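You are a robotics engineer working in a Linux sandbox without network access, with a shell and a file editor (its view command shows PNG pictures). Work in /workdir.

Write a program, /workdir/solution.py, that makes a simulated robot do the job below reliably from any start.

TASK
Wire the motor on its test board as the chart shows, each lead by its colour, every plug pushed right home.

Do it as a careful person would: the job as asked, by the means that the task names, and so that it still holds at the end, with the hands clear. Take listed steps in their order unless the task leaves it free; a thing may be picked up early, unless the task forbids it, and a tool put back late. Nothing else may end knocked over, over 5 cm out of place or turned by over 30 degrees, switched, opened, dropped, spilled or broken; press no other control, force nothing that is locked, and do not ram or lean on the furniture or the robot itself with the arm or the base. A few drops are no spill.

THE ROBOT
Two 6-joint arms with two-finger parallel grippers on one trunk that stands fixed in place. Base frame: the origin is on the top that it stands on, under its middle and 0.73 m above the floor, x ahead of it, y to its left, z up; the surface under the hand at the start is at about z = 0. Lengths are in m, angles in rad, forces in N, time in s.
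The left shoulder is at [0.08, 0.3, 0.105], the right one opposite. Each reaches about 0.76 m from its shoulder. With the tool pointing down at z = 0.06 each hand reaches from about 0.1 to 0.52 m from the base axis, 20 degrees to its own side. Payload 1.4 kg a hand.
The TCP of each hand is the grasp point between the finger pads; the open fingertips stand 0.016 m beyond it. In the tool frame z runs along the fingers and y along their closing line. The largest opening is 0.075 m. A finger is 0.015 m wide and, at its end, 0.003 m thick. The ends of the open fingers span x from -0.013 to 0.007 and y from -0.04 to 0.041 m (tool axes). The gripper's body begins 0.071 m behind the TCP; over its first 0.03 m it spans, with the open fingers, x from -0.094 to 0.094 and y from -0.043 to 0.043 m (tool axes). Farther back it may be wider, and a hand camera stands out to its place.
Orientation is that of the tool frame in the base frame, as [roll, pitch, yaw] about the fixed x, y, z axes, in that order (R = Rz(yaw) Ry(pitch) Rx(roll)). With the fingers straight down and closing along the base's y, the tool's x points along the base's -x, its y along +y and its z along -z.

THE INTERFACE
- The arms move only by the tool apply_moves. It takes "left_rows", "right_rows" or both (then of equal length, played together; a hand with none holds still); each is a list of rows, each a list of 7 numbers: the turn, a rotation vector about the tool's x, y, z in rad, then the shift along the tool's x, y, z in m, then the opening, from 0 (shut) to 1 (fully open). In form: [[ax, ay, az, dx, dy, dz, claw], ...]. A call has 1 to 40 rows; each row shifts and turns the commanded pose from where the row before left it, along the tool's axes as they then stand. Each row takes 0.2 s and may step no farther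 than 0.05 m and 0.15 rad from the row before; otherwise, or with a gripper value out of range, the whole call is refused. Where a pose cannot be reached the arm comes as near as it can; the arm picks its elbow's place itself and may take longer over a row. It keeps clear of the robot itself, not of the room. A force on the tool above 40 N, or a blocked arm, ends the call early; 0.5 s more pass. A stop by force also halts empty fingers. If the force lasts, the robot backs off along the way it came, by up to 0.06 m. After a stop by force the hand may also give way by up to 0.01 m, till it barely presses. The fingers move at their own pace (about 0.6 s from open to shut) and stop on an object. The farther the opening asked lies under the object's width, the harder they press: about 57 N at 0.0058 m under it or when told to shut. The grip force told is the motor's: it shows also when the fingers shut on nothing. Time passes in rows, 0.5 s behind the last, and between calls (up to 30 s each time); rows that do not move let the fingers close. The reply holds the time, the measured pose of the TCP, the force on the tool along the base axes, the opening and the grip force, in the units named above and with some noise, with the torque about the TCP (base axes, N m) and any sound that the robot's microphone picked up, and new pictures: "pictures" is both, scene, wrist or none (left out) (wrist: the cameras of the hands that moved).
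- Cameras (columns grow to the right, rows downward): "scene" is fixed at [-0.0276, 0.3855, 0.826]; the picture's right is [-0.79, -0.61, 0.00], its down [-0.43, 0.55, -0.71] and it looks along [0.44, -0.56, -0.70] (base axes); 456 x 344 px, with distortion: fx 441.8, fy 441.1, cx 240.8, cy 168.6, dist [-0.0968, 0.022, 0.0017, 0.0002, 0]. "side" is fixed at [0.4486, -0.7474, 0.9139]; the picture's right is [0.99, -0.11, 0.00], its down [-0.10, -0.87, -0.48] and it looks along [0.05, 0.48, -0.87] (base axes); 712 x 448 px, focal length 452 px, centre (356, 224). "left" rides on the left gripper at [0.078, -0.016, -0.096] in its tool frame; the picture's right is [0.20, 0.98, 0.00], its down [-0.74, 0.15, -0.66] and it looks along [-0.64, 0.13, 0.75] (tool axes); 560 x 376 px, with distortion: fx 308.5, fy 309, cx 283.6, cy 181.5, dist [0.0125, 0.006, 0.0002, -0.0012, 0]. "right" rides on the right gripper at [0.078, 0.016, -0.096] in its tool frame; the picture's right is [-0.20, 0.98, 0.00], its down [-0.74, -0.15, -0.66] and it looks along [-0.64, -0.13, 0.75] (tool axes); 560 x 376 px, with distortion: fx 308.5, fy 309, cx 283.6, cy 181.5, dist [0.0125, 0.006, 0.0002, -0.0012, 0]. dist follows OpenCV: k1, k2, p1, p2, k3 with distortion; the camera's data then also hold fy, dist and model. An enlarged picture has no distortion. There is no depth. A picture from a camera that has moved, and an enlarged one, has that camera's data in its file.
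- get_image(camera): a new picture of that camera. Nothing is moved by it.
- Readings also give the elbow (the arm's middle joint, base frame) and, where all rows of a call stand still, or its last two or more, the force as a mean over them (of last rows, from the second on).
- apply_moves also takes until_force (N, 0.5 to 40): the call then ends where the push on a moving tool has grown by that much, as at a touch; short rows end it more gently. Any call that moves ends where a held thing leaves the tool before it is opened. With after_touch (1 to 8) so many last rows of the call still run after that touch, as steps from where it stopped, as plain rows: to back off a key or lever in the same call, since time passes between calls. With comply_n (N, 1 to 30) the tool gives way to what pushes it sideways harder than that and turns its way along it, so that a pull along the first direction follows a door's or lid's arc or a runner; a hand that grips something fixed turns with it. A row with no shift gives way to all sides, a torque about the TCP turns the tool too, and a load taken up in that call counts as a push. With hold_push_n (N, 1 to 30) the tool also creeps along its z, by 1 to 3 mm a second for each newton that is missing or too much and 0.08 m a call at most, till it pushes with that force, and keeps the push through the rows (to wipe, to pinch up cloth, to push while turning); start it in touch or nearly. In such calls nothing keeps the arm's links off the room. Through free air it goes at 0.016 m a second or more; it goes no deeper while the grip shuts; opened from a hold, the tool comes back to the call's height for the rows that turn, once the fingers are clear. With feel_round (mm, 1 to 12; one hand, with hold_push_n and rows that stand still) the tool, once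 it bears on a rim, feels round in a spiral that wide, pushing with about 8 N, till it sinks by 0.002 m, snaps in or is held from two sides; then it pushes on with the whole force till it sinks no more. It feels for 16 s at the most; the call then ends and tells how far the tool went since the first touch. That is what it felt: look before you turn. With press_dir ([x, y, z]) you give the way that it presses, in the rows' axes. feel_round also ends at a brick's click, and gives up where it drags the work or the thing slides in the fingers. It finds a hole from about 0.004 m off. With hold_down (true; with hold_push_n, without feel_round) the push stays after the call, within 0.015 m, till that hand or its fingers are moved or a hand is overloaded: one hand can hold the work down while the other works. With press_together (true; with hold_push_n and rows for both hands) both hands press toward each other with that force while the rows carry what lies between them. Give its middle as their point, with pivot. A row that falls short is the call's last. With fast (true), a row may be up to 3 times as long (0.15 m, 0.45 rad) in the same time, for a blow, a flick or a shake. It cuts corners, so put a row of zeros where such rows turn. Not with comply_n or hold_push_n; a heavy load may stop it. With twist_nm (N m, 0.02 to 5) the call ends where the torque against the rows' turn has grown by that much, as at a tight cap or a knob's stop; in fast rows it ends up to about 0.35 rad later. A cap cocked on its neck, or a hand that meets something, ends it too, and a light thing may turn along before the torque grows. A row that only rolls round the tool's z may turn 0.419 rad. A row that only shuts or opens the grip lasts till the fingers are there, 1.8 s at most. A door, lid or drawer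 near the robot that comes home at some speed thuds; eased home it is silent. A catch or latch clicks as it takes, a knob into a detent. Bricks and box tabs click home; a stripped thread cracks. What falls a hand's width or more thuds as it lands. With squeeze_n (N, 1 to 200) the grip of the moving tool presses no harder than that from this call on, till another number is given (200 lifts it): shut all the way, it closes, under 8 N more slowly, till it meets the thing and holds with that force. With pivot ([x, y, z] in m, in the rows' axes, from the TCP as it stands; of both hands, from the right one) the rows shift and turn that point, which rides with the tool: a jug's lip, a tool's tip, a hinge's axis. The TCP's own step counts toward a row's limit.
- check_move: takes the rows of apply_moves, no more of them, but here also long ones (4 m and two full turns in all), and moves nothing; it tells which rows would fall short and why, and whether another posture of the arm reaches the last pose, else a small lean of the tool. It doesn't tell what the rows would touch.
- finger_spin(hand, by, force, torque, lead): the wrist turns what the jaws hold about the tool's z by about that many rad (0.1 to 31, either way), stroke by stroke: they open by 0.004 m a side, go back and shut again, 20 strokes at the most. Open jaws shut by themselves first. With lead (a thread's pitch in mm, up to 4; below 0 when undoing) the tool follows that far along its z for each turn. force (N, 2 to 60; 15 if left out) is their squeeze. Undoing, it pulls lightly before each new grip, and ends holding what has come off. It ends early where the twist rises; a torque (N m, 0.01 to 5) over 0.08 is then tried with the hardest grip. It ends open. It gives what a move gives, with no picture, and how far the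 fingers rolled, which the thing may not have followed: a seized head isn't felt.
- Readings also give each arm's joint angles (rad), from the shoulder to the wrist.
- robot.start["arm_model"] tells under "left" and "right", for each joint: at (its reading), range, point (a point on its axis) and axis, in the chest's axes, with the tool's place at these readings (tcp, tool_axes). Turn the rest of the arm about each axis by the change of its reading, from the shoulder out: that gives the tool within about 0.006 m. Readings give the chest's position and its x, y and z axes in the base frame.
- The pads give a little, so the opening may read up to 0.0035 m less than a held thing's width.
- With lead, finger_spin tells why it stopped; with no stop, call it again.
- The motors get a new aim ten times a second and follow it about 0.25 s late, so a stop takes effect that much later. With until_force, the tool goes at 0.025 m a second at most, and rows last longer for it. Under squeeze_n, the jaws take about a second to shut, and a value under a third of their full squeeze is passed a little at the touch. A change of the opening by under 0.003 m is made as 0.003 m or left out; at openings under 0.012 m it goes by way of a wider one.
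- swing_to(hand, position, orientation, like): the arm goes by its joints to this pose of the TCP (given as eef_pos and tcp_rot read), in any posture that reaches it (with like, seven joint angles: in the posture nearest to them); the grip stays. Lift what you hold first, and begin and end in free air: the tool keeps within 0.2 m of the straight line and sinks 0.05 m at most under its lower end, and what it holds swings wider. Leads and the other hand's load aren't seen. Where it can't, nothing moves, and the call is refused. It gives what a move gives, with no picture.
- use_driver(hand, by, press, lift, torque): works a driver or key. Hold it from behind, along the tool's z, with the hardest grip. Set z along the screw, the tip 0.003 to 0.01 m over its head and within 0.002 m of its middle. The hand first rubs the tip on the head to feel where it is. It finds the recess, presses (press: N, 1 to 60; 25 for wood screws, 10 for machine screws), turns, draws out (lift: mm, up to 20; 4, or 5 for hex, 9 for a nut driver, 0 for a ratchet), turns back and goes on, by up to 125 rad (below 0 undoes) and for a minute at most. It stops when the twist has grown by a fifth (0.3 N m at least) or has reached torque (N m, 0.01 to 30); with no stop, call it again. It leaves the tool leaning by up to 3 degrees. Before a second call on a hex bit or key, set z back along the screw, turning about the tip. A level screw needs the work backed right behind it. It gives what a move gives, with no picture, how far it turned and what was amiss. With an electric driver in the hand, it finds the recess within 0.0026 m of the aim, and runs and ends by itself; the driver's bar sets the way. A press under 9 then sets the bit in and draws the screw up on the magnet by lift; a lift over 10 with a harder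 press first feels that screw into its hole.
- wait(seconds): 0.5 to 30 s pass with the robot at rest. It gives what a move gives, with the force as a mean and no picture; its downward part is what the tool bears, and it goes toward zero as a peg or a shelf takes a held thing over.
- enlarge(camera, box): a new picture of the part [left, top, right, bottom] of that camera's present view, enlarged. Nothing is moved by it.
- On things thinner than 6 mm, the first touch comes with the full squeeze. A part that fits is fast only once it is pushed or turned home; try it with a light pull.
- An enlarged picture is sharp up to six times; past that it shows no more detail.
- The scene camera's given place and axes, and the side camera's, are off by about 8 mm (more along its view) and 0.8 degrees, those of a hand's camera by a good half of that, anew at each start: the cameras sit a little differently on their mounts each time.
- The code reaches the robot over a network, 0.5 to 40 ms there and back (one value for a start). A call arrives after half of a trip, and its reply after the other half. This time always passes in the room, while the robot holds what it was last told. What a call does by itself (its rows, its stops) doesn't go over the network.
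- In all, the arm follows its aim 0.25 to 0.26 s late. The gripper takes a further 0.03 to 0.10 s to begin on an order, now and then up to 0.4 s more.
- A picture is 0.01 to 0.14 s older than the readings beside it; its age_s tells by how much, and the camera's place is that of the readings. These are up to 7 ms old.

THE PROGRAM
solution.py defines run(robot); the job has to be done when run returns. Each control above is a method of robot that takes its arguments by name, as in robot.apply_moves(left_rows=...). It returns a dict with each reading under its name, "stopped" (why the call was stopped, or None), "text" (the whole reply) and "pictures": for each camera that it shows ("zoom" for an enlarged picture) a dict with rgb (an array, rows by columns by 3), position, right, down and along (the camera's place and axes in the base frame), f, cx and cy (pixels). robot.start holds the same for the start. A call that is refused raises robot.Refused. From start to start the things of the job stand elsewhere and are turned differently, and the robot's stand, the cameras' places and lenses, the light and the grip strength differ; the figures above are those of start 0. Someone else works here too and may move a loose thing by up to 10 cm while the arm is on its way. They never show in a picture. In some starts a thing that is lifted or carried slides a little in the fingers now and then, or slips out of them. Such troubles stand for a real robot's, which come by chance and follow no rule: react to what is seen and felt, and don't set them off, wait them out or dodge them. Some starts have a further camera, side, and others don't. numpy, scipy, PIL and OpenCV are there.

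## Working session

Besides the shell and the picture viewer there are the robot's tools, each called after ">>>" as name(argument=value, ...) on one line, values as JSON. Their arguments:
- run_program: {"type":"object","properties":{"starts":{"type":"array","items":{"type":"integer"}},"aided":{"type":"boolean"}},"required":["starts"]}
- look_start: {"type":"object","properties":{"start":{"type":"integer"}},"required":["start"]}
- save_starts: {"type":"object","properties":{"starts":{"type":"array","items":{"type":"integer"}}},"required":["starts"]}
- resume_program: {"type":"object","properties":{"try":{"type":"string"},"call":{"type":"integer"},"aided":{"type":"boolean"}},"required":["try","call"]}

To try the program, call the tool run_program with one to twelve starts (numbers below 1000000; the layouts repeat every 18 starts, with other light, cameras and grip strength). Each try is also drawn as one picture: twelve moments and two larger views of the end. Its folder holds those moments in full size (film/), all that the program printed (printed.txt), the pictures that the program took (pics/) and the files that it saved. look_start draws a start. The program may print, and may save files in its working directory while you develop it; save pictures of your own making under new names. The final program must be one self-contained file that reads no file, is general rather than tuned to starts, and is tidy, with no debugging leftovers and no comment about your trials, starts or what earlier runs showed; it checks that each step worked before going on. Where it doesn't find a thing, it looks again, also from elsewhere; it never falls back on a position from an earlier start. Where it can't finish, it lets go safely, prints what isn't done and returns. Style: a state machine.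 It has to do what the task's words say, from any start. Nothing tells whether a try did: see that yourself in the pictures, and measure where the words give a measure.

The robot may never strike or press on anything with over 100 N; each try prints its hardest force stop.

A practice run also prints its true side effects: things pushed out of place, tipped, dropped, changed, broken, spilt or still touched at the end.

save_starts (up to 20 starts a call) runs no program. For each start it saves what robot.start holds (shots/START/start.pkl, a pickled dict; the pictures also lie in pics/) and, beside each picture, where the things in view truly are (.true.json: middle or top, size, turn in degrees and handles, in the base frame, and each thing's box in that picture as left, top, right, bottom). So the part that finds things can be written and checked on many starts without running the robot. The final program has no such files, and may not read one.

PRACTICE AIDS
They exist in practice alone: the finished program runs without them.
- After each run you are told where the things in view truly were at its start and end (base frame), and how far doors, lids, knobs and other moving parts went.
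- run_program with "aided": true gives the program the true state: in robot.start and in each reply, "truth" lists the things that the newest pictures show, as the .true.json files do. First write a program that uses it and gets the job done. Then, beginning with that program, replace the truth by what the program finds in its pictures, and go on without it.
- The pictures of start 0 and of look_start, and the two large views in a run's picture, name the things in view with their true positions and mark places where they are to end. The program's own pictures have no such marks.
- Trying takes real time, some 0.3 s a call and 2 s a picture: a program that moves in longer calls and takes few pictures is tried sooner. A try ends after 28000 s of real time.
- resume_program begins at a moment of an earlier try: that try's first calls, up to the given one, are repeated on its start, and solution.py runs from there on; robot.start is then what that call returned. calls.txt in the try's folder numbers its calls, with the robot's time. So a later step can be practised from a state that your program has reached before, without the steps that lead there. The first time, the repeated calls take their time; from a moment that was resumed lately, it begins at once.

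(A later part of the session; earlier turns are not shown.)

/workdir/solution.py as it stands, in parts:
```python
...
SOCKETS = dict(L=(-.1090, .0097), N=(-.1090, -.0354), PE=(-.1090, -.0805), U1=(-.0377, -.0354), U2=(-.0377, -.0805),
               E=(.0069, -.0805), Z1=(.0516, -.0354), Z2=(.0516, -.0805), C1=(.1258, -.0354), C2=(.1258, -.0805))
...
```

>>> run_program(starts=[200,201,202,203,204,205,206,207,208])

```text
start 200: the program ran to its end; ended at 1561 s after 1379 calls; force stops 0; side effects: none; picture: runs/062_start200/film.png
truly, at the start (base frame, m): brown lead middle [0.399, -0.294, 0.002]; brown plug middle [0.405, -0.181, 0.006], turned -6.0 degrees; brown plug middle [0.418, -0.183, 0.006], turned 173.0 degrees; blue lead middle [0.151, -0.247, 0.002]; blue plug middle [0.144, -0.132, 0.006], turned -3.0 degrees; blue plug middle [0.18, -0.135, 0.006], turned -3.0 degrees; green lead middle [0.482, -0.227, 0.002]; green plug middle [0.485, -0.115, 0.006], turned 164.0 degrees; green plug middle [0.52, -0.116, 0.006], turned 165.0 degrees; red lead middle [0.381, -0.189, 0.004]; red plug middle [0.371, -0.085, 0.006], turned 11.0 degrees; red plug middle [0.406, -0.076, 0.006], turned -162.0 degrees; white lead middle [0.34, -0.169, 0.002]; white plug middle [0.279, -0.072, 0.006], turned 29.0 degrees; white plug middle [0.312, -0.058, 0.006], turned 26.0 degrees; wiring chart middle [0.539, 0.192, 0.133], turned -90.0 degrees
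truly, at the end (base frame, m): brown lead middle [0.294, 0.186, 0.11]; brown plug middle [0.264, 0.273, 0.061], turned -140.0 degrees; brown plug middle [0.229, 0.197, 0.061], turned -164.0 degrees; blue lead middle [0.259, 0.233, 0.101]; blue plug middle [0.219, 0.267, 0.061], turned 134.0 degrees; blue plug middle [0.185, 0.19, 0.061], turned 170.0 degrees; green lead middle [0.204, 0.248, 0.088]; green plug middle [0.191, 0.146, 0.061], turned 168.0 degrees; green plug middle [0.175, 0.261, 0.061], turned 37.0 degrees; red lead middle [0.283, 0.084, 0.078]; red plug middle [0.252, 0.035, 0.061], turned 141.0 degrees; red plug middle [0.241, 0.108, 0.061], turned 156.0 degrees; white lead middle [0.257, 0.061, 0.084]; white plug middle [0.207, 0.029, 0.061], turned 114.0 degrees; white plug middle [0.197, 0.102, 0.061], turned 60.0 degrees; motor test board middle [0.269, 0.165, 0.048], turned -82.0 degrees

start 201: the program ran to its end; ended at 1430 s after 1350 calls; force stops 0; side effects: none; picture: runs/062_start201/film.png
truly, at the start (base frame, m): brown lead middle [0.682, -0.305, 0.002]; brown plug middle [0.583, -0.247, 0.006], turned 57.0 degrees; brown plug middle [0.605, -0.219, 0.006], turned 53.0 degrees; blue lead middle [0.467, -0.528, 0.002]; blue plug middle [0.389, -0.444, 0.006], turned 36.0 degrees; blue plug middle [0.419, -0.424, 0.006], turned 36.0 degrees; green lead middle [0.712, -0.261, 0.002]; green plug middle [0.622, -0.189, 0.006], turned 48.0 degrees; red lead middle [0.619, -0.363, 0.002]; red plug middle [0.528, -0.294, 0.006], turned 115.0 degrees; red plug middle [0.554, -0.269, 0.006], turned -142.0 degrees; white lead middle [0.585, -0.438, 0.002]; white plug middle [0.499, -0.362, 0.006], turned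 45.0 degrees; white plug middle [0.527, -0.339, 0.006], turned 41.0 degrees; motor test board middle [0.353, -0.158, 0.048], turned -48.0 degrees; wiring chart middle [0.493, 0.048, 0.133], turned -45.0 degrees
truly, at the end (base frame, m): brown lead middle [0.299, -0.062, 0.071]; brown plug middle [0.288, -0.071, 0.061], turned -121.0 degrees; brown plug middle [0.302, -0.154, 0.061], turned -161.0 degrees; blue lead middle [0.321, -0.128, 0.077]; blue plug middle [0.269, -0.184, 0.061], turned 175.0 degrees; blue plug middle [0.254, -0.101, 0.061], turned 152.0 degrees; green lead middle [0.229, -0.175, 0.078]; green plug middle [0.298, -0.217, 0.061], turned -167.0 degrees; green plug middle [0.221, -0.131, 0.061], turned 62.0 degrees; red lead middle [0.423, -0.211, 0.072]; red plug middle [0.411, -0.275, 0.061], turned 169.0 degrees; red plug middle [0.361, -0.22, 0.061], turned 136.0 degrees; white lead middle [0.399, -0.24, 0.079]; white plug middle [0.377, -0.305, 0.061], turned -177.0 degrees; white plug middle [0.328, -0.25, 0.061], turned 93.0 degrees; motor test board middle [0.353, -0.158, 0.048], turned -48.0 degrees
Trouble in rear: the plug is not held by its body

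start 202: the program ran to its end; ended at 1665 s after 1495 calls; force stops 1, the hardest at 40 N; side effects: none; picture: runs/062_start202/film.png
truly, at the start (base frame, m): brown lead middle [0.416, -0.293, 0.004]; brown plug middle [0.368, -0.187, 0.006], turned 11.0 degrees; brown plug middle [0.429, -0.175, 0.006], turned 6.0 degrees; blue lead middle [0.18, -0.202, 0.002]; blue plug middle [0.13, -0.1, 0.006], turned 21.0 degrees; blue plug middle [0.149, -0.092, 0.006], turned 24.0 degrees; green lead middle [0.472, -0.211, 0.002]; green plug middle [0.464, -0.097, 0.006], turned 0.0 degrees; green plug middle [0.5, -0.1, 0.006], turned -3.0 degrees; red lead middle [0.383, -0.216, 0.002]; red plug middle [0.351, -0.103, 0.006], turned -177.0 degrees; red plug middle [0.387, -0.104, 0.006], turned 167.0 degrees; white lead middle [0.221, -0.187, 0.004]; white plug middle [0.242, -0.072, 0.006], turned -17.0 degrees; white plug middle [0.263, -0.084, 0.006], turned -11.0 degrees; wiring chart middle [0.528, 0.176, 0.133], turned -92.0 degrees
truly, at the end (base frame, m): brown lead middle [0.31, 0.185, 0.1]; brown plug middle [0.301, 0.271, 0.061], turned 41.0 degrees; brown plug middle [0.253, 0.203, 0.061], turned 179.0 degrees; blue lead middle [0.277, 0.196, 0.1]; blue plug middle [0.208, 0.205, 0.061], turned -179.0 degrees; blue plug middle [0.257, 0.274, 0.061], turned -4.0 degrees; green lead middle [0.271, 0.224, 0.103]; green plug middle [0.205, 0.161, 0.061], turned 159.0 degrees; green plug middle [0.212, 0.276, 0.061], turned -95.0 degrees; red lead middle [0.24, 0.084, 0.075]; red plug middle [0.248, 0.114, 0.061], turned -14.0 degrees; red plug middle [0.243, 0.04, 0.061], turned 127.0 degrees; white lead middle [0.254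, 0.069, 0.085]; white plug middle [0.198, 0.043, 0.061], turned 110.0 degrees; white plug middle [0.203, 0.116, 0.061], turned 72.0 degrees; motor test board middle [0.285, 0.164, 0.048], turned -93.0 degrees
Trouble in rear: a move was stopped: stopped in row 5 (left hand): the held thing left the tool; the commanded pose is now the measured one

start 203: the program ran to its end; ended at 1323 s after 1283 calls; force stops 0; side effects: none; picture: runs/062_start203/film.png
truly, at the start (base frame, m): brown lead middle [0.663, -0.293, 0.002]; brown plug middle [0.568, -0.229, 0.006], turned 53.0 degrees; brown plug middle [0.593, -0.202, 0.006], turned 49.0 degrees; blue lead middle [0.491, -0.441, 0.002]; blue plug middle [0.401, -0.371, 0.006], turned 45.0 degrees; blue plug middle [0.427, -0.346, 0.006], turned 45.0 degrees; green lead middle [0.701, -0.246, 0.002]; green plug middle [0.609, -0.177, 0.006], turned 50.0 degrees; red lead middle [0.626, -0.357, 0.002]; red plug middle [0.534, -0.29, 0.006], turned 108.0 degrees; red plug middle [0.559, -0.264, 0.006], turned -141.0 degrees; white lead middle [0.578, -0.399, 0.002]; white plug middle [0.48, -0.339, 0.006], turned 55.0 degrees; white plug middle [0.503, -0.311, 0.006], turned 51.0 degrees; motor test board middle [0.335, -0.139, 0.048], turned -46.0 degrees; wiring chart middle [0.479, 0.072, 0.133], turned -50.0 degrees
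truly, at the end (base frame, m): brown lead middle [0.316, -0.059, 0.073]; brown plug middle [0.284, -0.136, 0.061], turned -166.0 degrees; brown plug middle [0.266, -0.054, 0.061], turned 162.0 degrees; blue lead middle [0.312, -0.12, 0.1]; blue plug middle [0.234, -0.086, 0.061], turned 52.0 degrees; blue plug middle [0.252, -0.168, 0.061], turned -153.0 degrees; green lead middle [0.205, -0.148, 0.081]; green plug middle [0.283, -0.2, 0.061], turned -142.0 degrees; green plug middle [0.202, -0.117, 0.061], turned 18.0 degrees; red lead middle [0.428, -0.199, 0.082]; red plug middle [0.398, -0.253, 0.061], turned 174.0 degrees; red plug middle [0.346, -0.2, 0.061], turned 132.0 degrees; white lead middle [0.39, -0.24, 0.093]; white plug middle [0.365, -0.285, 0.061], turned 167.0 degrees; white plug middle [0.314, -0.232, 0.061], turned 86.0 degrees; motor test board middle [0.335, -0.139, 0.048], turned -46.0 degrees

start 204: the program ran to its end; ended at 1360 s after 1149 calls; force stops 0; side effects: none; picture: runs/062_start204/film.png
truly, at the start (base frame, m): brown lead middle [0.401, -0.594, 0.004]; brown plug middle [0.386, -0.48, 0.006], turned 178.0 degrees; brown plug middle [0.423, -0.48, 0.006], turned 179.0 degrees; blue lead middle [0.083, -0.504, 0.002]; blue plug middle [0.109, -0.392, 0.006], turned -20.0 degrees; blue plug middle [0.143, -0.406, 0.006], turned -20.0 degrees; green lead middle [0.552, -0.508, 0.002]; green plug middle [0.538, -0.394, 0.006], turned 4.0 degrees; green plug middle [0.574, -0.396, 0.006], turned 0.0 degrees; red lead middle [0.425, -0.519, 0.002]; red plug middle [0.396, -0.41, 0.006], turned 171.0 degrees; red plug middle [0.431, -0.403, 0.006], turned 167.0 degrees; white lead middle [0.274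, -0.554, 0.002]; white plug middle [0.235, -0.446, 0.006], turned 17.0 degrees; white plug middle [0.27, -0.44, 0.006], turned 13.0 degrees; wiring chart middle [0.563, -0.101, 0.133], turned -88.0 degrees
truly, at the end (base frame, m): brown lead middle [0.281, -0.057, 0.082]; brown plug middle [0.297, -0.072, 0.061], turned -163.0 degrees; brown plug middle [0.249, -0.141, 0.061], turned 57.0 degrees; blue lead middle [0.285, -0.104, 0.131]; blue plug middle [0.204, -0.14, 0.061], turned -86.0 degrees; blue plug middle [0.252, -0.07, 0.061], turned -116.0 degrees; green lead middle [0.193, -0.099, 0.08]; green plug middle [0.207, -0.069, 0.061], turned -148.0 degrees; green plug middle [0.203, -0.184, 0.061], turned 46.0 degrees; red lead middle [0.28, -0.306, 0.065]; red plug middle [0.247, -0.23, 0.061], turned 153.0 degrees; red plug middle [0.244, -0.304, 0.061], turned 93.0 degrees; white lead middle [0.254, -0.223, 0.103]; white plug middle [0.199, -0.303, 0.061], turned -123.0 degrees; white plug middle [0.202, -0.229, 0.061], turned -178.0 degrees; motor test board middle [0.283, -0.179, 0.048], turned -92.0 degrees
Trouble in approach: the plug is not where it was

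start 205: the program ran to its end; ended at 1283 s after 1155 calls; force stops 0; side effects: none; picture: runs/062_start205/film.png
truly, at the start (base frame, m): brown lead middle [0.664, -0.321, 0.002]; brown plug middle [0.579, -0.244, 0.006], turned 45.0 degrees; brown plug middle [0.607, -0.221, 0.006], turned 41.0 degrees; blue lead middle [0.433, -0.546, 0.002]; blue plug middle [0.366, -0.452, 0.006], turned 29.0 degrees; blue plug middle [0.399, -0.436, 0.006], turned 29.0 degrees; green lead middle [0.767, -0.276, 0.002]; green plug middle [0.672, -0.211, 0.006], turned 53.0 degrees; green plug middle [0.696, -0.185, 0.006], turned 49.0 degrees; red lead middle [0.638, -0.369, 0.002]; red plug middle [0.543, -0.304, 0.006], turned 110.0 degrees; red plug middle [0.568, -0.278, 0.006], turned -139.0 degrees; white lead middle [0.541, -0.443, 0.002]; white plug middle [0.447, -0.377, 0.006], turned 52.0 degrees; white plug middle [0.472, -0.351, 0.006], turned 48.0 degrees; wiring chart middle [0.501, 0.07, 0.133], turned -49.0 degrees
truly, at the end (base frame, m): brown lead middle [0.353, -0.1, 0.099]; brown plug middle [0.287, -0.143, 0.061], turned -177.0 degrees; brown plug middle [0.274, -0.06, 0.061], turned -112.0 degrees; blue lead middle [0.3, -0.122, 0.078]; blue plug middle [0.252, -0.173, 0.061], turned -162.0 degrees; blue plug middle [0.24, -0.09, 0.061], turned 49.0 degrees; green lead middle [0.205, -0.155, 0.079]; green plug middle [0.281, -0.206, 0.061], turned -113.0 degrees; green plug middle [0.206, -0.119, 0.061], turned 11.0 degrees; red lead middle [0.428, -0.218, 0.077]; red plug middle [0.393, -0.267, 0.061], turned 170.0 degrees; red plug middle [0.345, -0.211, 0.061], turned 116.0 degrees; white lead middle [0.331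, -0.298, 0.057]; white plug middle [0.311, -0.24, 0.061], turned 6.0 degrees; white plug middle [0.359, -0.296, 0.061], turned 165.0 degrees; motor test board middle [0.337, -0.149, 0.048], turned -49.0 degrees

start 206: the program ran to its end; ended at 1498 s after 1269 calls; force stops 0; side effects: none; picture: runs/062_start206/film.png
truly, at the start (base frame, m): brown lead middle [0.452, -0.305, 0.003]; brown plug middle [0.439, -0.189, 0.006], turned 178.0 degrees; brown plug middle [0.473, -0.193, 0.006], turned 177.0 degrees; blue lead middle [0.253, -0.224, 0.002]; blue plug middle [0.209, -0.118, 0.006], turned 16.0 degrees; blue plug middle [0.244, -0.11, 0.006], turned 16.0 degrees; green lead middle [0.498, -0.299, 0.003]; green plug middle [0.546, -0.195, 0.006], turned 149.0 degrees; green plug middle [0.569, -0.21, 0.006], turned 148.0 degrees; red lead middle [0.396, -0.266, 0.002]; red plug middle [0.371, -0.154, 0.006], turned 24.0 degrees; red plug middle [0.407, -0.152, 0.006], turned 179.0 degrees; white lead middle [0.317, -0.288, 0.002]; white plug middle [0.301, -0.174, 0.006], turned 5.0 degrees; white plug middle [0.337, -0.175, 0.006], turned 1.0 degrees; motor test board middle [0.302, 0.118, 0.048], turned -81.0 degrees
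truly, at the end (base frame, m): brown lead middle [0.343, 0.158, 0.095]; brown plug middle [0.262, 0.149, 0.061], turned 159.0 degrees; brown plug middle [0.294, 0.226, 0.061], turned -173.0 degrees; blue lead middle [0.289, 0.141, 0.105]; blue plug middle [0.25, 0.219, 0.061], turned 38.0 degrees; blue plug middle [0.217, 0.141, 0.061], turned 179.0 degrees; green lead middle [0.258, 0.163, 0.104]; green plug middle [0.206, 0.211, 0.061], turned 11.0 degrees; green plug middle [0.225, 0.097, 0.061], turned 23.0 degrees; red lead middle [0.327, 0.033, 0.068]; red plug middle [0.289, -0.012, 0.061], turned 110.0 degrees; red plug middle [0.276, 0.061, 0.061], turned 73.0 degrees; white lead middle [0.29, 0.031, 0.074]; white plug middle [0.244, -0.019, 0.061], turned 121.0 degrees; white plug middle [0.232, 0.053, 0.061], turned 167.0 degrees; motor test board middle [0.302, 0.118, 0.048], turned -81.0 degrees

start 207: the program ran to its end; ended at 1558 s after 1385 calls; force stops 0; side effects: none; picture: runs/062_start207/film.png
truly, at the start (base frame, m): brown lead middle [0.389, -0.2, 0.004]; brown plug middle [0.412, -0.09, 0.006], turned 160.0 degrees; brown plug middle [0.446, -0.102, 0.006], turned -19.0 degrees; blue lead middle [0.171, -0.211, 0.002]; blue plug middle [0.219, -0.107, 0.006], turned -32.0 degrees; blue plug middle [0.249, -0.128, 0.006], turned -32.0 degrees; green lead middle [0.486, -0.265, 0.002]; green plug middle [0.523, -0.156, 0.006], turned -22.0 degrees; green plug middle [0.555, -0.173, 0.006], turned -26.0 degrees; red lead middle [0.37, -0.299, 0.004]; red plug middle [0.379, -0.186, 0.006], turned -10.0 degrees; red plug middle [0.408, -0.191, 0.006], turned -13.0 degrees; white lead middle [0.331,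 -0.273, 0.002]; white plug middle [0.296, -0.163, 0.006], turned 12.0 degrees; white plug middle [0.32, -0.161, 0.006], turned -170.0 degrees; motor test board middle [0.326, 0.131, 0.048], turned -85.0 degrees
truly, at the end (base frame, m): brown lead middle [0.357, 0.153, 0.098]; brown plug middle [0.288, 0.165, 0.061], turned 145.0 degrees; brown plug middle [0.327, 0.24, 0.061], turned -143.0 degrees; blue lead middle [0.32, 0.162, 0.098]; blue plug middle [0.243, 0.161, 0.061], turned 161.0 degrees; blue plug middle [0.282, 0.236, 0.061], turned -148.0 degrees; green lead middle [0.217, 0.186, 0.074]; green plug middle [0.237, 0.232, 0.061], turned -117.0 degrees; green plug middle [0.247, 0.117, 0.061], turned 20.0 degrees; red lead middle [0.359, 0.025, 0.079]; red plug middle [0.303, 0.003, 0.061], turned 135.0 degrees; red plug middle [0.296, 0.076, 0.061], turned 59.0 degrees; white lead middle [0.311, 0.018, 0.079]; white plug middle [0.258, -0.001, 0.061], turned 118.0 degrees; white plug middle [0.251, 0.072, 0.061], turned 44.0 degrees; motor test board middle [0.326, 0.131, 0.048], turned -85.0 degrees
Trouble in rear: a move was stopped: stopped in row 2 (left hand): the held thing left the tool; the commanded pose is now the measured one
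Trouble in rear: a move was stopped: stopped in row 4 (left hand): the held thing left the tool; the commanded pose is now the measured one

start 208: the program ran to its end; ended at 1733 s after 1549 calls; force stops 0; side effects: none; picture: runs/062_start208/film.png
truly, at the start (base frame, m): brown lead middle [0.428, -0.277, 0.002]; brown plug middle [0.394, -0.168, 0.006], turned 14.0 degrees; brown plug middle [0.43, -0.163, 0.006], turned 10.0 degrees; blue lead middle [0.139, -0.177, 0.002]; blue plug middle [0.124, -0.063, 0.006], turned 1.0 degrees; blue plug middle [0.16, -0.064, 0.006], turned 1.0 degrees; green lead middle [0.502, -0.275, 0.002]; green plug middle [0.495, -0.16, 0.006], turned 0.0 degrees; green plug middle [0.531, -0.164, 0.006], turned -4.0 degrees; red lead middle [0.33, -0.227, 0.002]; red plug middle [0.314, -0.114, 0.006], turned 71.0 degrees; red plug middle [0.35, -0.114, 0.006], turned 174.0 degrees; white lead middle [0.226, -0.206, 0.002]; white plug middle [0.224, -0.091, 0.006], turned -2.0 degrees; white plug middle [0.26, -0.096, 0.006], turned -6.0 degrees; motor test board middle [0.273, 0.171, 0.048], turned -83.0 degrees
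truly, at the end (base frame, m): brown lead middle [0.305, 0.194, 0.098]; brown plug middle [0.27, 0.28, 0.061], turned 52.0 degrees; brown plug middle [0.234, 0.204, 0.061], turned 177.0 degrees; blue lead middle [0.265, 0.239, 0.102]; blue plug middle [0.226, 0.274, 0.061], turned 145.0 degrees; blue plug middle [0.19, 0.198, 0.061], turned -141.0 degrees; green lead middle [0.242, 0.228, 0.103]; green plug middle [0.181, 0.269, 0.061], turned -110.0 degrees; green plug middle [0.195, 0.154, 0.061], turned -19.0 degrees; red lead middle [0.296, 0.09, 0.076]; red plug middle [0.254, 0.042, 0.061], turned 136.0 degrees; red plug middle [0.245, 0.115, 0.061], turned 83.0 degrees; white lead middle [0.258, 0.083, 0.073]; white plug middle [0.209, 0.036, 0.061], turned 121.0 degrees; white plug middle [0.2, 0.11, 0.061], turned 147.0 degrees; motor test board middle [0.273, 0.171, 0.048], turned -83.0 degrees
```

```bash
cd /workdir && cmp solution.py w/sol_final1.py && echo same && ls runs/062_start202 runs/062_start202/film | head -40 && grep -n -i -E "stop|force" runs/062_start202/calls.txt | cut -c1-220 | grep -v squeeze | head; head -c 1200 runs/062_start202/calls.txt; for d in runs/062_*; do echo $d $(cat $d/printed.txt | cut -c1-100); done
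```

```text
same
runs/062_start202:
calls.txt
film
film.png
pics
printed.txt
solution.py

runs/062_start202/film:
00_0s.png
01_47s.png
02_108s.png
03_156s.png
04_250s.png
05_395s.png
06_611s.png
07_796s.png
08_986s.png
09_1155s.png
10_1422s.png
11_1665s.png
1 0.1 s get_image
2 4.3 s swing_to
3 4.3 s check_move
4 6.5 s apply_moves
5 6.5 s check_move
6 9.1 s apply_moves
7 10.3 s swing_to
8 10.3 s check_move
9 13.8 s apply_moves
10 13.9 s get_image
11 14.8 s check_move
12 17.3 s apply_moves
13 17.4 s get_image
14 18.6 s check_move
15 21.9 s apply_moves
16 21.9 s get_image
17 22.8 s check_move
18 28.4 s apply_moves
19 28.4 s get_image
20 30.3 s check_move
21 33.8 s apply_moves
22 33.8 s get_image
23 35.4 s check_move
24 38.1 s apply_moves
25 38.1 s get_image
26 39.0 s check_move
27 41.7 s apply_moves
28 41.8 s get_image
29 43.8 s check_move
30 46.5 s apply_moves
31 46.6 s get_image
32 48.5 s check_move
33 51.6 s apply_moves
34 51.6 s get_image
35 57.6 s check_move
36 60.0 s apply_moves
37 60.0 s get_image
38 64.5 s check_move
39 68.8 s apply_moves
40 68.9 s get_image
41 71.5 s check_move
42 75.9 s apply_moves
43 75.9 s get_image
44 77.6 s check_move
45 80.0 s apply_moves
46 80.0 s get_image
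47 82.6 s check_move
48 91.1 s apply_moves
49 91.2 s check_move
50 93.1 s apply_moves
51 93.1 s get_image
52 95.2 s check_move
53 100.9 s apply_moves
54 100.9 s get_image
55 103.4 s check_move
56 107.5 s apply_moves
57 107.6 s get_image
58 108.4 s enlaruns/062_start200
runs/062_start201 Trouble in rear: the plug is not held by its body
runs/062_start202 Trouble in rear: a move was stopped: stopped in row 5 (left hand): the held thing left the tool; the
runs/062_start203
runs/062_start204 Trouble in approach: the plug is not where it was
runs/062_start205
runs/062_start206
runs/062_start207 Trouble in rear: a move was stopped: stopped in row 2 (left hand): the held thing left the tool; the Trouble in rear: a move was stopped: stopped in row 4 (left hand): the held thing left the tool; the
runs/062_start208
```

View /workdir/runs/062_start202/film.png

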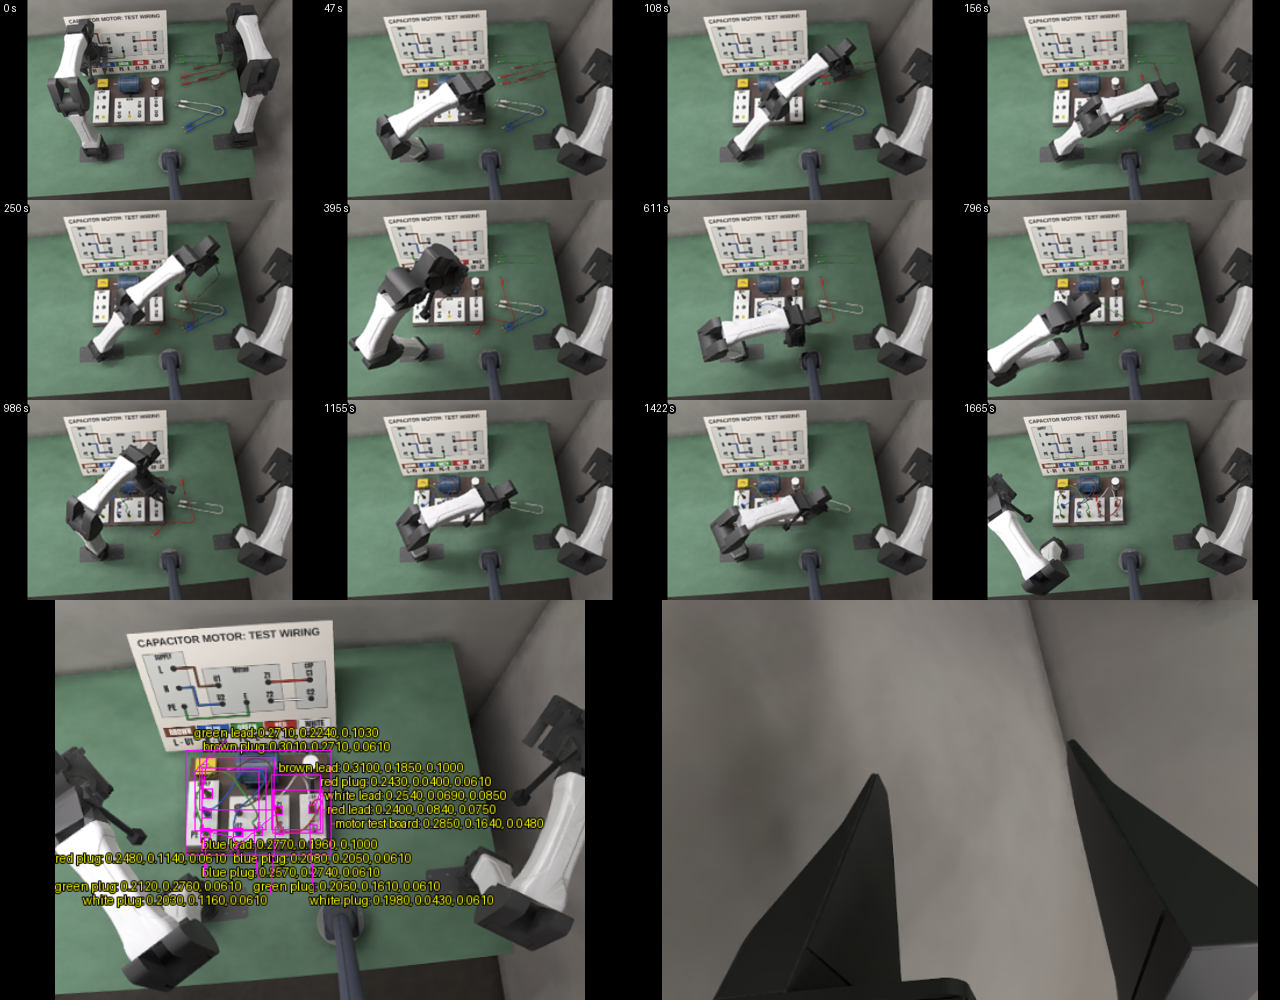

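```bash
cd /workdir && cat > w/t95.py <<'E'
import numpy as np,sys
sys.path.insert(0,'/workdir')
from solution import SOCKETS
CHART=dict(brown={'L','U1'},blue={'N','U2'},green={'PE','E'},red={'Z1','C1'},white={'Z2','C2'})
def check(s,board,plugs):
    x,y,a=board;a=np.radians(a);R=np.array([[np.cos(a),-np.sin(a)],[np.sin(a),np.cos(a)]]);ok=True;worst=0
    P=np.reshape(plugs,(5,2,2))/1000
    for (c,want),pp in zip(CHART.items(),P):
        got=set()
        for p in pp:
            d={n:np.linalg.norm((p-[x/1000,y/1000])@R-v) for n,v in SOCKETS.items()};n=min(d,key=d.get);got.add(n);worst=max(worst,d[n])
        ok&=got==want
    print(s,'wired as chart' if ok else 'WRONG','worst offset mm',round(worst*1000,1))
if __name__=='__main__':
  check(200,(269,165,-82),[264,273,229,197,219,267,185,190,191,146,175,261,252,35,241,108,207,29,197,102])
  check(201,(353,-158,-48),[288,-71,302,-154,269,-184,254,-101,298,-217,221,-131,411,-275,361,-220,377,-305,328,-250])
  check(202,(285,164,-93),[301,271,253,203,208,205,257,274,205,161,212,276,248,114,243,40,198,43,203,116])
  check(203,(335,-139,-46),[284,-136,266,-54,234,-86,252,-168,283,-200,202,-117,398,-253,346,-200,365,-285,314,-232])
  check(204,(283,-179,-92),[297,-72,249,-141,204,-140,252,-70,207,-69,203,-184,247,-230,244,-304,199,-303,202,-229])
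  check(205,(337,-149,-49),[287,-143,274,-60,252,-173,240,-90,281,-206,206,-119,393,-267,345,-211,311,-240,359,-296])
  check(206,(302,118,-81),[262,149,294,226,250,219,217,141,206,211,225,97,289,-12,276,61,244,-19,232,53])
  check(207,(326,131,-85),[288,165,327,240,243,161,282,236,237,232,247,117,303,3,296,76,258,-1,251,72])
  check(208,(273,171,-83),[270,280,234,204,226,274,190,198,181,269,195,154,254,42,245,115,209,36,200,110])
E
python3 w/t95.py
```

```text
200 wired as chart worst offset mm 1.5
201 wired as chart worst offset mm 1.1
202 wired as chart worst offset mm 2.0
203 wired as chart worst offset mm 1.5
204 wired as chart worst offset mm 1.9
205 wired as chart worst offset mm 1.6
206 wired as chart worst offset mm 2.3
207 wired as chart worst offset mm 1.4
208 wired as chart worst offset mm 1.7
```

>>> run_program(starts=[209,210,211,212,213,214,215,216,217])

```text
start 209: the program ran to its end; ended at 1538 s after 1440 calls; force stops 0; side effects: none; picture: runs/063_start209/film.png
truly, at the start (base frame, m): brown lead middle [0.416, -0.27, 0.002]; brown plug middle [0.389, -0.158, 0.006], turned 10.0 degrees; brown plug middle [0.425, -0.156, 0.006], turned 6.0 degrees; blue lead middle [0.233, -0.16, 0.002]; blue plug middle [0.213, -0.048, 0.006], turned 5.0 degrees; blue plug middle [0.248, -0.045, 0.006], turned 5.0 degrees; green lead middle [0.564, -0.196, 0.002]; green plug middle [0.507, -0.096, 0.006], turned 26.0 degrees; green plug middle [0.541, -0.084, 0.006], turned 22.0 degrees; red lead middle [0.344, -0.164, 0.004]; red plug middle [0.375, -0.052, 0.006], turned -29.0 degrees; red plug middle [0.407, -0.07, 0.006], turned -30.0 degrees; white lead middle [0.32, -0.272, 0.002]; white plug middle [0.261,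 -0.174, 0.006], turned 26.0 degrees; white plug middle [0.294, -0.16, 0.006], turned 23.0 degrees; wiring chart middle [0.526, 0.219, 0.133], turned -93.0 degrees
truly, at the end (base frame, m): brown lead middle [0.299, 0.204, 0.101]; brown plug middle [0.227, 0.21, 0.061], turned -156.0 degrees; brown plug middle [0.264, 0.285, 0.061], turned -138.0 degrees; blue lead middle [0.241, 0.195, 0.107]; blue plug middle [0.182, 0.206, 0.061], turned -129.0 degrees; blue plug middle [0.22, 0.281, 0.061], turned 144.0 degrees; green lead middle [0.233, 0.199, 0.089]; green plug middle [0.187, 0.161, 0.061], turned 157.0 degrees; green plug middle [0.175, 0.276, 0.061], turned 156.0 degrees; red lead middle [0.302, 0.071, 0.08]; red plug middle [0.244, 0.048, 0.061], turned 161.0 degrees; red plug middle [0.236, 0.122, 0.061], turned 73.0 degrees; white lead middle [0.262, 0.084, 0.097]; white plug middle [0.192, 0.117, 0.061], turned -159.0 degrees; white plug middle [0.199, 0.043, 0.061], turned 115.0 degrees; motor test board middle [0.265, 0.177, 0.048], turned -84.0 degrees

start 210: the program ran to its end; ended at 1745 s after 1494 calls; force stops 0; side effects: none; picture: runs/063_start210/film.png
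truly, at the start (base frame, m): brown lead middle [0.376, -0.208, 0.003]; brown plug middle [0.357, -0.094, 0.006], turned 179.0 degrees; brown plug middle [0.393, -0.096, 0.006], turned -179.0 degrees; blue lead middle [0.274, -0.248, 0.004]; blue plug middle [0.193, -0.166, 0.006], turned -170.0 degrees; blue plug middle [0.223, -0.145, 0.006], turned -146.0 degrees; green lead middle [0.554, -0.283, 0.002]; green plug middle [0.618, -0.188, 0.006], turned -23.0 degrees; red lead middle [0.422, -0.297, 0.002]; red plug middle [0.363, -0.198, 0.006], turned 18.0 degrees; red plug middle [0.411, -0.182, 0.006], turned -168.0 degrees; white lead middle [0.256, -0.279, 0.004]; white plug middle [0.276, -0.166, 0.006], turned 146.0 degrees; white plug middle [0.311, -0.178, 0.006], turned 160.0 degrees; motor test board middle [0.341, 0.121, 0.048], turned -92.0 degrees; wiring chart middle [0.616, 0.087, 0.133], turned -88.0 degrees
truly, at the end (base frame, m): brown lead middle [0.375, 0.198, 0.072]; brown plug middle [0.308, 0.16, 0.061], turned 177.0 degrees; brown plug middle [0.356, 0.229, 0.061], turned -150.0 degrees; blue lead middle [0.329, 0.144, 0.1]; blue plug middle [0.311, 0.23, 0.061], turned 18.0 degrees; blue plug middle [0.263, 0.161, 0.061], turned 131.0 degrees; green lead middle [0.251, 0.199, 0.078]; green plug middle [0.261, 0.117, 0.061], turned 162.0 degrees; green plug middle [0.266, 0.232, 0.061], turned -5.0 degrees; red lead middle [0.349, 0.041, 0.078]; red plug middle [0.301, -0.003, 0.061], turned 132.0 degrees; red plug middle [0.304, 0.071, 0.061], turned 107.0 degrees; white lead middle [0.304, 0.014, 0.099]; white plug middle [0.259, 0.072, 0.061], turned 134.0 degrees; white plug middle [0.256, -0.001, 0.061], turned 107.0 degrees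; motor test board middle [0.341, 0.121, 0.048], turned -92.0 degrees
Trouble in rear: a move was stopped: stopped in row 5 (left hand): the held thing left the tool; the commanded pose is now the measured one
Trouble in rear: the plug is gone from the fingers
Trouble in rear: the plug in the hand is not seen
Trouble in rear: a move was stopped: stopped in row 5 (left hand): the held thing left the tool; the commanded pose is now the measured one

start 211: the program ran to its end; ended at 1643 s after 1415 calls; force stops 0; side effects: none; picture: runs/063_start211/film.png
truly, at the start (base frame, m): brown lead middle [0.406, -0.268, 0.002]; brown plug middle [0.396, -0.154, 0.006], turned 2.0 degrees; brown plug middle [0.432, -0.157, 0.006], turned -2.0 degrees; blue lead middle [0.194, -0.201, 0.003]; blue plug middle [0.134, -0.103, 0.006], turned 23.0 degrees; blue plug middle [0.167, -0.09, 0.006], turned 21.0 degrees; green lead middle [0.532, -0.261, 0.002]; green plug middle [0.486, -0.156, 0.006], turned 21.0 degrees; green plug middle [0.52, -0.147, 0.006], turned 17.0 degrees; red lead middle [0.359, -0.196, 0.002]; red plug middle [0.343, -0.082, 0.006], turned 62.0 degrees; red plug middle [0.379, -0.083, 0.006], turned 173.0 degrees; white lead middle [0.239, -0.214, 0.003]; white plug middle [0.227, -0.1, 0.006], turned 1.0 degrees; white plug middle [0.262, -0.102, 0.006], turned -3.0 degrees; motor test board middle [0.292, 0.136, 0.048], turned -90.0 degrees
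truly, at the end (base frame, m): brown lead middle [0.321, 0.153, 0.101]; brown plug middle [0.303, 0.244, 0.061], turned 34.0 degrees; brown plug middle [0.257, 0.173, 0.062], turned -176.0 degrees; blue lead middle [0.289, 0.168, 0.101]; blue plug middle [0.212, 0.174, 0.061], turned 168.0 degrees; blue plug middle [0.258, 0.244, 0.061], turned -164.0 degrees; green lead middle [0.206, 0.226, 0.084]; green plug middle [0.212, 0.129, 0.061], turned -166.0 degrees; green plug middle [0.213, 0.245, 0.061], turned -83.0 degrees; red lead middle [0.308, 0.012, 0.096]; red plug middle [0.256, 0.01, 0.061], turned 128.0 degrees; red plug middle [0.257, 0.084, 0.061], turned 179.0 degrees; white lead middle [0.273, 0.057, 0.114]; white plug middle [0.211, 0.011, 0.061], turned 112.0 degrees; white plug middle [0.212, 0.084, 0.061], turned 137.0 degrees; motor test board middle [0.292, 0.136, 0.048], turned -90.0 degrees
Trouble in rear: the plug is not held by its body
Trouble in rear: the plug in the hand is not seen
Trouble in rear: the plug in the hand is not seen

start 212: the program ran to its end; ended at 1451 s after 1266 calls; force stops 0; side effects: none; picture: runs/063_start212/film.png
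truly, at the start (base frame, m): brown lead middle [0.418, -0.198, 0.002]; brown plug middle [0.401, -0.086, 0.006], turned 3.0 degrees; brown plug middle [0.436, -0.083, 0.006], turned 0.0 degrees; blue lead middle [0.219, -0.167, 0.003]; blue plug middle [0.186, -0.066, 0.006], turned 26.0 degrees; blue plug middle [0.219, -0.05, 0.006], turned 20.0 degrees; green lead middle [0.498, -0.212, 0.002]; green plug middle [0.505, -0.098, 0.006], turned -7.0 degrees; green plug middle [0.541, -0.106, 0.006], turned -11.0 degrees; red lead middle [0.359, -0.281, 0.002]; red plug middle [0.33, -0.167, 0.006], turned 12.0 degrees; red plug middle [0.351, -0.172, 0.006], turned -170.0 degrees; white lead middle [0.255, -0.283, 0.002]; white plug middle [0.24, -0.169, 0.006], turned -1.0 degrees; white plug middle [0.276, -0.17, 0.006], turned 0.0 degrees; wiring chart middle [0.545, 0.192, 0.133], turned -92.0 degrees
truly, at the end (base frame, m): brown lead middle [0.304, 0.182, 0.1]; brown plug middle [0.24, 0.21, 0.061], turned 178.0 degrees; brown plug middle [0.29, 0.277, 0.061], turned 123.0 degrees; blue lead middle [0.271, 0.218, 0.102]; blue plug middle [0.195, 0.214, 0.061], turned -138.0 degrees; blue plug middle [0.246, 0.28, 0.061], turned 16.0 degrees; green lead middle [0.247, 0.242, 0.103]; green plug middle [0.201, 0.284, 0.061], turned 85.0 degrees; green plug middle [0.191, 0.169, 0.061], turned -19.0 degrees; red lead middle [0.279, 0.083, 0.071]; red plug middle [0.226, 0.047, 0.061], turned 126.0 degrees; red plug middle [0.232, 0.121, 0.061], turned 56.0 degrees; white lead middle [0.236, 0.075, 0.087]; white plug middle [0.181, 0.051, 0.061], turned 109.0 degrees; white plug middle [0.187, 0.125, 0.061], turned 38.0 degrees; motor test board middle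 [0.271, 0.17, 0.048], turned -95.0 degrees

start 213: the program ran to its end; ended at 2010 s after 1736 calls; force stops 0; side effects: none; picture: runs/063_start213/film.png
truly, at the start (base frame, m): brown lead middle [0.476, -0.311, 0.003]; brown plug middle [0.437, -0.2, 0.006], turned 52.0 degrees; brown plug middle [0.487, -0.196, 0.007], turned 93.0 degrees; blue lead middle [0.182, -0.297, 0.002]; blue plug middle [0.219, -0.189, 0.006], turned -25.0 degrees; blue plug middle [0.251, -0.205, 0.006], turned -25.0 degrees; green lead middle [0.648, -0.265, 0.002]; green plug middle [0.586, -0.168, 0.006], turned 29.0 degrees; green plug middle [0.619, -0.154, 0.006], turned 25.0 degrees; red lead middle [0.478, -0.195, 0.002]; red plug middle [0.396, -0.116, 0.006], turned -147.0 degrees; red plug middle [0.424, -0.094, 0.006], turned -146.0 degrees; white lead middle [0.285, -0.221, 0.002]; white plug middle [0.278, -0.106, 0.006], turned 0.0 degrees; white plug middle [0.314, -0.11, 0.006], turned -4.0 degrees; motor test board middle [0.302, 0.12, 0.048], turned -88.0 degrees
truly, at the end (base frame, m): brown lead middle [0.338, 0.143, 0.101]; brown plug middle [0.266, 0.156, 0.061], turned 153.0 degrees; brown plug middle [0.309, 0.228, 0.061], turned 174.0 degrees; blue lead middle [0.273, 0.179, 0.09]; blue plug middle [0.221, 0.155, 0.061], turned 154.0 degrees; blue plug middle [0.264, 0.227, 0.061], turned -2.0 degrees; green lead middle [0.199, 0.188, 0.073]; green plug middle [0.222, 0.11, 0.061], turned -163.0 degrees; green plug middle [0.219, 0.226, 0.061], turned -12.0 degrees; red lead middle [0.252, 0.013, 0.077]; red plug middle [0.271, -0.007, 0.061], turned 126.0 degrees; red plug middle [0.269, 0.067, 0.061], turned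 35.0 degrees; white lead middle [0.273, 0.032, 0.08]; white plug middle [0.226, -0.008, 0.061], turned 106.0 degrees; white plug middle [0.224, 0.066, 0.061], turned 76.0 degrees; motor test board middle [0.302, 0.12, 0.048], turned -88.0 degrees
Trouble in approach: the plug is not where it was
Trouble in rear: a move was stopped: stopped in row 3 (left hand): the held thing left the tool; the commanded pose is now the measured one
Trouble in rear: a move was stopped: stopped in row 5 (left hand): the held thing left the tool; the commanded pose is now the measured one
Trouble in approach: the plug is not where it was
Trouble in approach: the plug is not where it was
Trouble in approach: the plug is not where it was

start 214: the program ran to its end; ended at 1817 s after 1610 calls; force stops 0; side effects: none; picture: runs/063_start214/film.png
truly, at the start (base frame, m): brown lead middle [0.44, -0.284, 0.002]; brown plug middle [0.468, -0.174, 0.006], turned -17.0 degrees; brown plug middle [0.48, -0.178, 0.006], turned 128.0 degrees; blue lead middle [0.162, -0.228, 0.002]; blue plug middle [0.169, -0.113, 0.006], turned -10.0 degrees; blue plug middle [0.204, -0.121, 0.006], turned -10.0 degrees; green lead middle [0.55, -0.308, 0.002]; green plug middle [0.556, -0.193, 0.006], turned -6.0 degrees; green plug middle [0.591, -0.201, 0.006], turned -10.0 degrees; red lead middle [0.425, -0.328, 0.006]; red plug middle [0.398, -0.215, 0.006], turned -156.0 degrees; red plug middle [0.423, -0.222, 0.008], turned 127.0 degrees; white lead middle [0.33, -0.236, 0.002]; white plug middle [0.26, -0.148, 0.006], turned 89.0 degrees; white plug middle [0.289, -0.126, 0.006], turned 32.0 degrees; motor test board middle [0.299, 0.119, 0.048], turned -92.0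 degrees
truly, at the end (base frame, m): brown lead middle [0.338, 0.192, 0.073]; brown plug middle [0.265, 0.157, 0.061], turned -178.0 degrees; brown plug middle [0.312, 0.226, 0.061], turned 51.0 degrees; blue lead middle [0.289, 0.145, 0.115]; blue plug middle [0.268, 0.228, 0.061], turned 40.0 degrees; blue plug middle [0.22, 0.159, 0.061], turned 165.0 degrees; green lead middle [0.213, 0.196, 0.079]; green plug middle [0.218, 0.114, 0.061], turned 165.0 degrees; green plug middle [0.223, 0.23, 0.061], turned 10.0 degrees; red lead middle [0.316, 0.031, 0.071]; red plug middle [0.262, 0.068, 0.061], turned 22.0 degrees; red plug middle [0.259, -0.006, 0.061], turned 35.0 degrees; white lead middle [0.271, 0.028, 0.09]; white plug middle [0.214, -0.004, 0.061], turned 109.0 degrees; white plug middle [0.217, 0.07, 0.061], turned 48.0 degrees; motor test board middle [0.299, 0.119, 0.048], turned -92.0 degrees
Trouble in pick: the grip missed the plug
Trouble in rear: a move was stopped: stopped in row 2 (left hand): the held thing left the tool; the commanded pose is now the measured one
Trouble in rear: a move was stopped: stopped in row 4 (left hand): the held thing left the tool; the commanded pose is now the measured one
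Trouble in rear: the plug is not held by its body

start 215: the program ran to its end; ended at 1587 s after 1457 calls; force stops 0; side effects: none; picture: runs/063_start215/film.png
truly, at the start (base frame, m): brown lead middle [0.392, -0.247, 0.004]; brown plug middle [0.398, -0.132, 0.006], turned -9.0 degrees; brown plug middle [0.433, -0.141, 0.006], turned -11.0 degrees; blue lead middle [0.135, -0.175, 0.002]; blue plug middle [0.126, -0.061, 0.006], turned -2.0 degrees; blue plug middle [0.162, -0.064, 0.006], turned -2.0 degrees; green lead middle [0.46, -0.228, 0.002]; green plug middle [0.472, -0.113, 0.006], turned 160.0 degrees; green plug middle [0.506, -0.124, 0.006], turned -9.0 degrees; red lead middle [0.388, -0.175, 0.002]; red plug middle [0.374, -0.067, 0.006], turned 171.0 degrees; red plug middle [0.409, -0.058, 0.006], turned 17.0 degrees; white lead middle [0.221, -0.197, 0.002]; white plug middle [0.22, -0.082, 0.006], turned -3.0 degrees; white plug middle [0.256, -0.088, 0.006], turned -7.0 degrees; wiring chart middle [0.549, 0.158, 0.133], turned -85.0 degrees
truly, at the end (base frame, m): brown lead middle [0.28, 0.183, 0.097]; brown plug middle [0.215, 0.201, 0.061], turned 94.0 degrees; brown plug middle [0.252, 0.277, 0.061], turned 94.0 degrees; blue lead middle [0.214, 0.271, 0.078]; blue plug middle [0.207, 0.272, 0.061], turned 115.0 degrees; blue plug middle [0.17, 0.197, 0.061], turned -179.0 degrees; green lead middle [0.227, 0.23, 0.086]; green plug middle [0.175, 0.152, 0.061], turned 172.0 degrees; green plug middle [0.163, 0.267, 0.061], turned -122.0 degrees; red lead middle [0.29, 0.065, 0.08]; red plug middle [0.233, 0.039, 0.061], turned 141.0 degrees; red plug middle [0.225, 0.113, 0.061], turned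 94.0 degrees; white lead middle [0.243, 0.058, 0.096]; white plug middle [0.188, 0.034, 0.061], turned 111.0 degrees; white plug middle [0.18, 0.108, 0.061], turned 55.0 degrees; motor test board middle [0.254, 0.168, 0.048], turned -84.0 degrees
Trouble in rear: the plug in the hand is not seen

start 216: the program ran to its end; ended at 1511 s after 1179 calls; force stops 1, the hardest at 40 N; side effects: none; picture: runs/063_start216/film.png
truly, at the start (base frame, m): brown lead middle [0.694, -0.322, 0.002]; brown plug middle [0.597, -0.26, 0.006], turned 55.0 degrees; brown plug middle [0.621, -0.233, 0.006], turned 50.0 degrees; blue lead middle [0.467, -0.482, 0.002]; blue plug middle [0.357, -0.451, 0.006], turned 67.0 degrees; blue plug middle [0.372, -0.418, 0.006], turned 67.0 degrees; green lead middle [0.72, -0.214, 0.002]; green plug middle [0.657, -0.118, 0.006], turned 30.0 degrees; green plug middle [0.69, -0.103, 0.006], turned 26.0 degrees; red lead middle [0.623, -0.364, 0.002]; red plug middle [0.53, -0.297, 0.006], turned 117.0 degrees; red plug middle [0.555, -0.272, 0.006], turned -141.0 degrees; white lead middle [0.555, -0.437, 0.002]; white plug middle [0.476, -0.354, 0.006], turned 41.0 degrees; white plug middle [0.505, -0.334, 0.006], turned 37.0 degrees; motor test board middle [0.353, -0.159, 0.048], turned -47.0 degrees
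truly, at the end (base frame, m): brown lead middle [0.364, -0.123, 0.104]; brown plug middle [0.286, -0.073, 0.061], turned -28.0 degrees; brown plug middle [0.302, -0.156, 0.061], turned -133.0 degrees; blue lead middle [0.276, -0.116, 0.091]; blue plug middle [0.27, -0.187, 0.061], turned -155.0 degrees; blue plug middle [0.254, -0.104, 0.061], turned -9.0 degrees; green lead middle [0.724, -0.208, 0.002]; green plug middle [0.688, -0.099, 0.006], turned 16.0 degrees; green plug middle [0.7, -0.098, 0.006], turned 103.0 degrees; red lead middle [0.384, -0.257, 0.069]; red plug middle [0.414, -0.274, 0.061], turned 169.0 degrees; red plug middle [0.363, -0.22, 0.061], turned 179.0 degrees; white lead middle [0.405, -0.246, 0.087]; white plug middle [0.381, -0.305, 0.061], turned -166.0 degrees; white plug middle [0.331, -0.251, 0.061], turned -95.0 degrees; motor test board middle [0.353, -0.159, 0.048], turned -47.0 degrees
Trouble in pick: the grip missed the plug
Trouble in pick: the grip missed the plug
Trouble in pick: a move was stopped: stopped in row 1 (right hand): the force on the tool passed its limit at 40 N (the readings are from after the stop); the commanded pose is now the measured one
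Trouble in pick: the grip missed the plug
Trouble in plan: the green plug is out of reach
Trouble in pick: the grip missed the plug
Trouble in plan: the green plug is out of reach
Trouble in plan: the green plug is out of reach
Trouble in plan: the green plug is out of reach
Trouble in plan: the green plug is out of reach
Trouble in plan: the green plug is out of reach
Trouble in approach: the plug is not where it was
Trouble in plan: the green plug is out of reach
Trouble in plan: the green plug is out of reach
Trouble in plan: the green plug is out of reach
Trouble in approach: the plug is not where it was
Trouble in plan: the green plug is out of reach
Trouble in approach: the plug is not where it was
Trouble in approach: the plug is not where it was
Trouble in plan: the green plug is out of reach
Trouble in approach: the plug is not where it was
Trouble in plan: the green plug is out of reach
Trouble in approach: the plug is not where it was
Not done: the green lead is not plugged into PE.
Not done: the green lead is not plugged into E.

start 217: the program ran to its end; ended at 1917 s after 1740 calls; force stops 0; side effects: none; picture: runs/063_start217/film.png
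truly, at the start (base frame, m): brown lead middle [0.427, -0.263, 0.002]; brown plug middle [0.396, -0.152, 0.006], turned 12.0 degrees; brown plug middle [0.432, -0.148, 0.006], turned 8.0 degrees; blue lead middle [0.162, -0.236, 0.002]; blue plug middle [0.108, -0.134, 0.006], turned 21.0 degrees; blue plug middle [0.142, -0.123, 0.006], turned 21.0 degrees; green lead middle [0.484, -0.232, 0.002]; green plug middle [0.468, -0.118, 0.006], turned 5.0 degrees; green plug middle [0.504, -0.119, 0.006], turned 1.0 degrees; red lead middle [0.308, -0.181, 0.003]; red plug middle [0.319, -0.073, 0.006], turned 160.0 degrees; red plug middle [0.351, -0.07, 0.006], turned 162.0 degrees; white lead middle [0.265, -0.186, 0.003]; white plug middle [0.201, -0.089, 0.006], turned -153.0 degrees; white plug middle [0.234, -0.077, 0.006], turned -158.0 degrees; motor test board middle [0.282, 0.168, 0.048], turned -87.0 degrees
truly, at the end (base frame, m): brown lead middle [0.326, 0.205, 0.096]; brown plug middle [0.245, 0.203, 0.061], turned -168.0 degrees; brown plug middle [0.286, 0.277, 0.061], turned -137.0 degrees; blue lead middle [0.271, 0.235, 0.066]; blue plug middle [0.241, 0.274, 0.061], turned 141.0 degrees; blue plug middle [0.2, 0.201, 0.061], turned -176.0 degrees; green lead middle [0.207, 0.204, 0.1]; green plug middle [0.202, 0.156, 0.061], turned -136.0 degrees; green plug middle [0.196, 0.272, 0.061], turned -109.0 degrees; red lead middle [0.298, 0.054, 0.077]; red plug middle [0.249, 0.114, 0.061], turned -33.0 degrees; red plug middle [0.254, 0.04, 0.061], turned -50.0 degrees; white lead middle [0.264, 0.069, 0.101]; white plug middle [0.209, 0.038, 0.061], turned 113.0 degrees; white plug middle [0.205, 0.112, 0.061], turned 50.0 degrees; motor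 test board middle [0.282, 0.168, 0.048], turned -87.0 degrees
Trouble in press: the plug does not snap in
```

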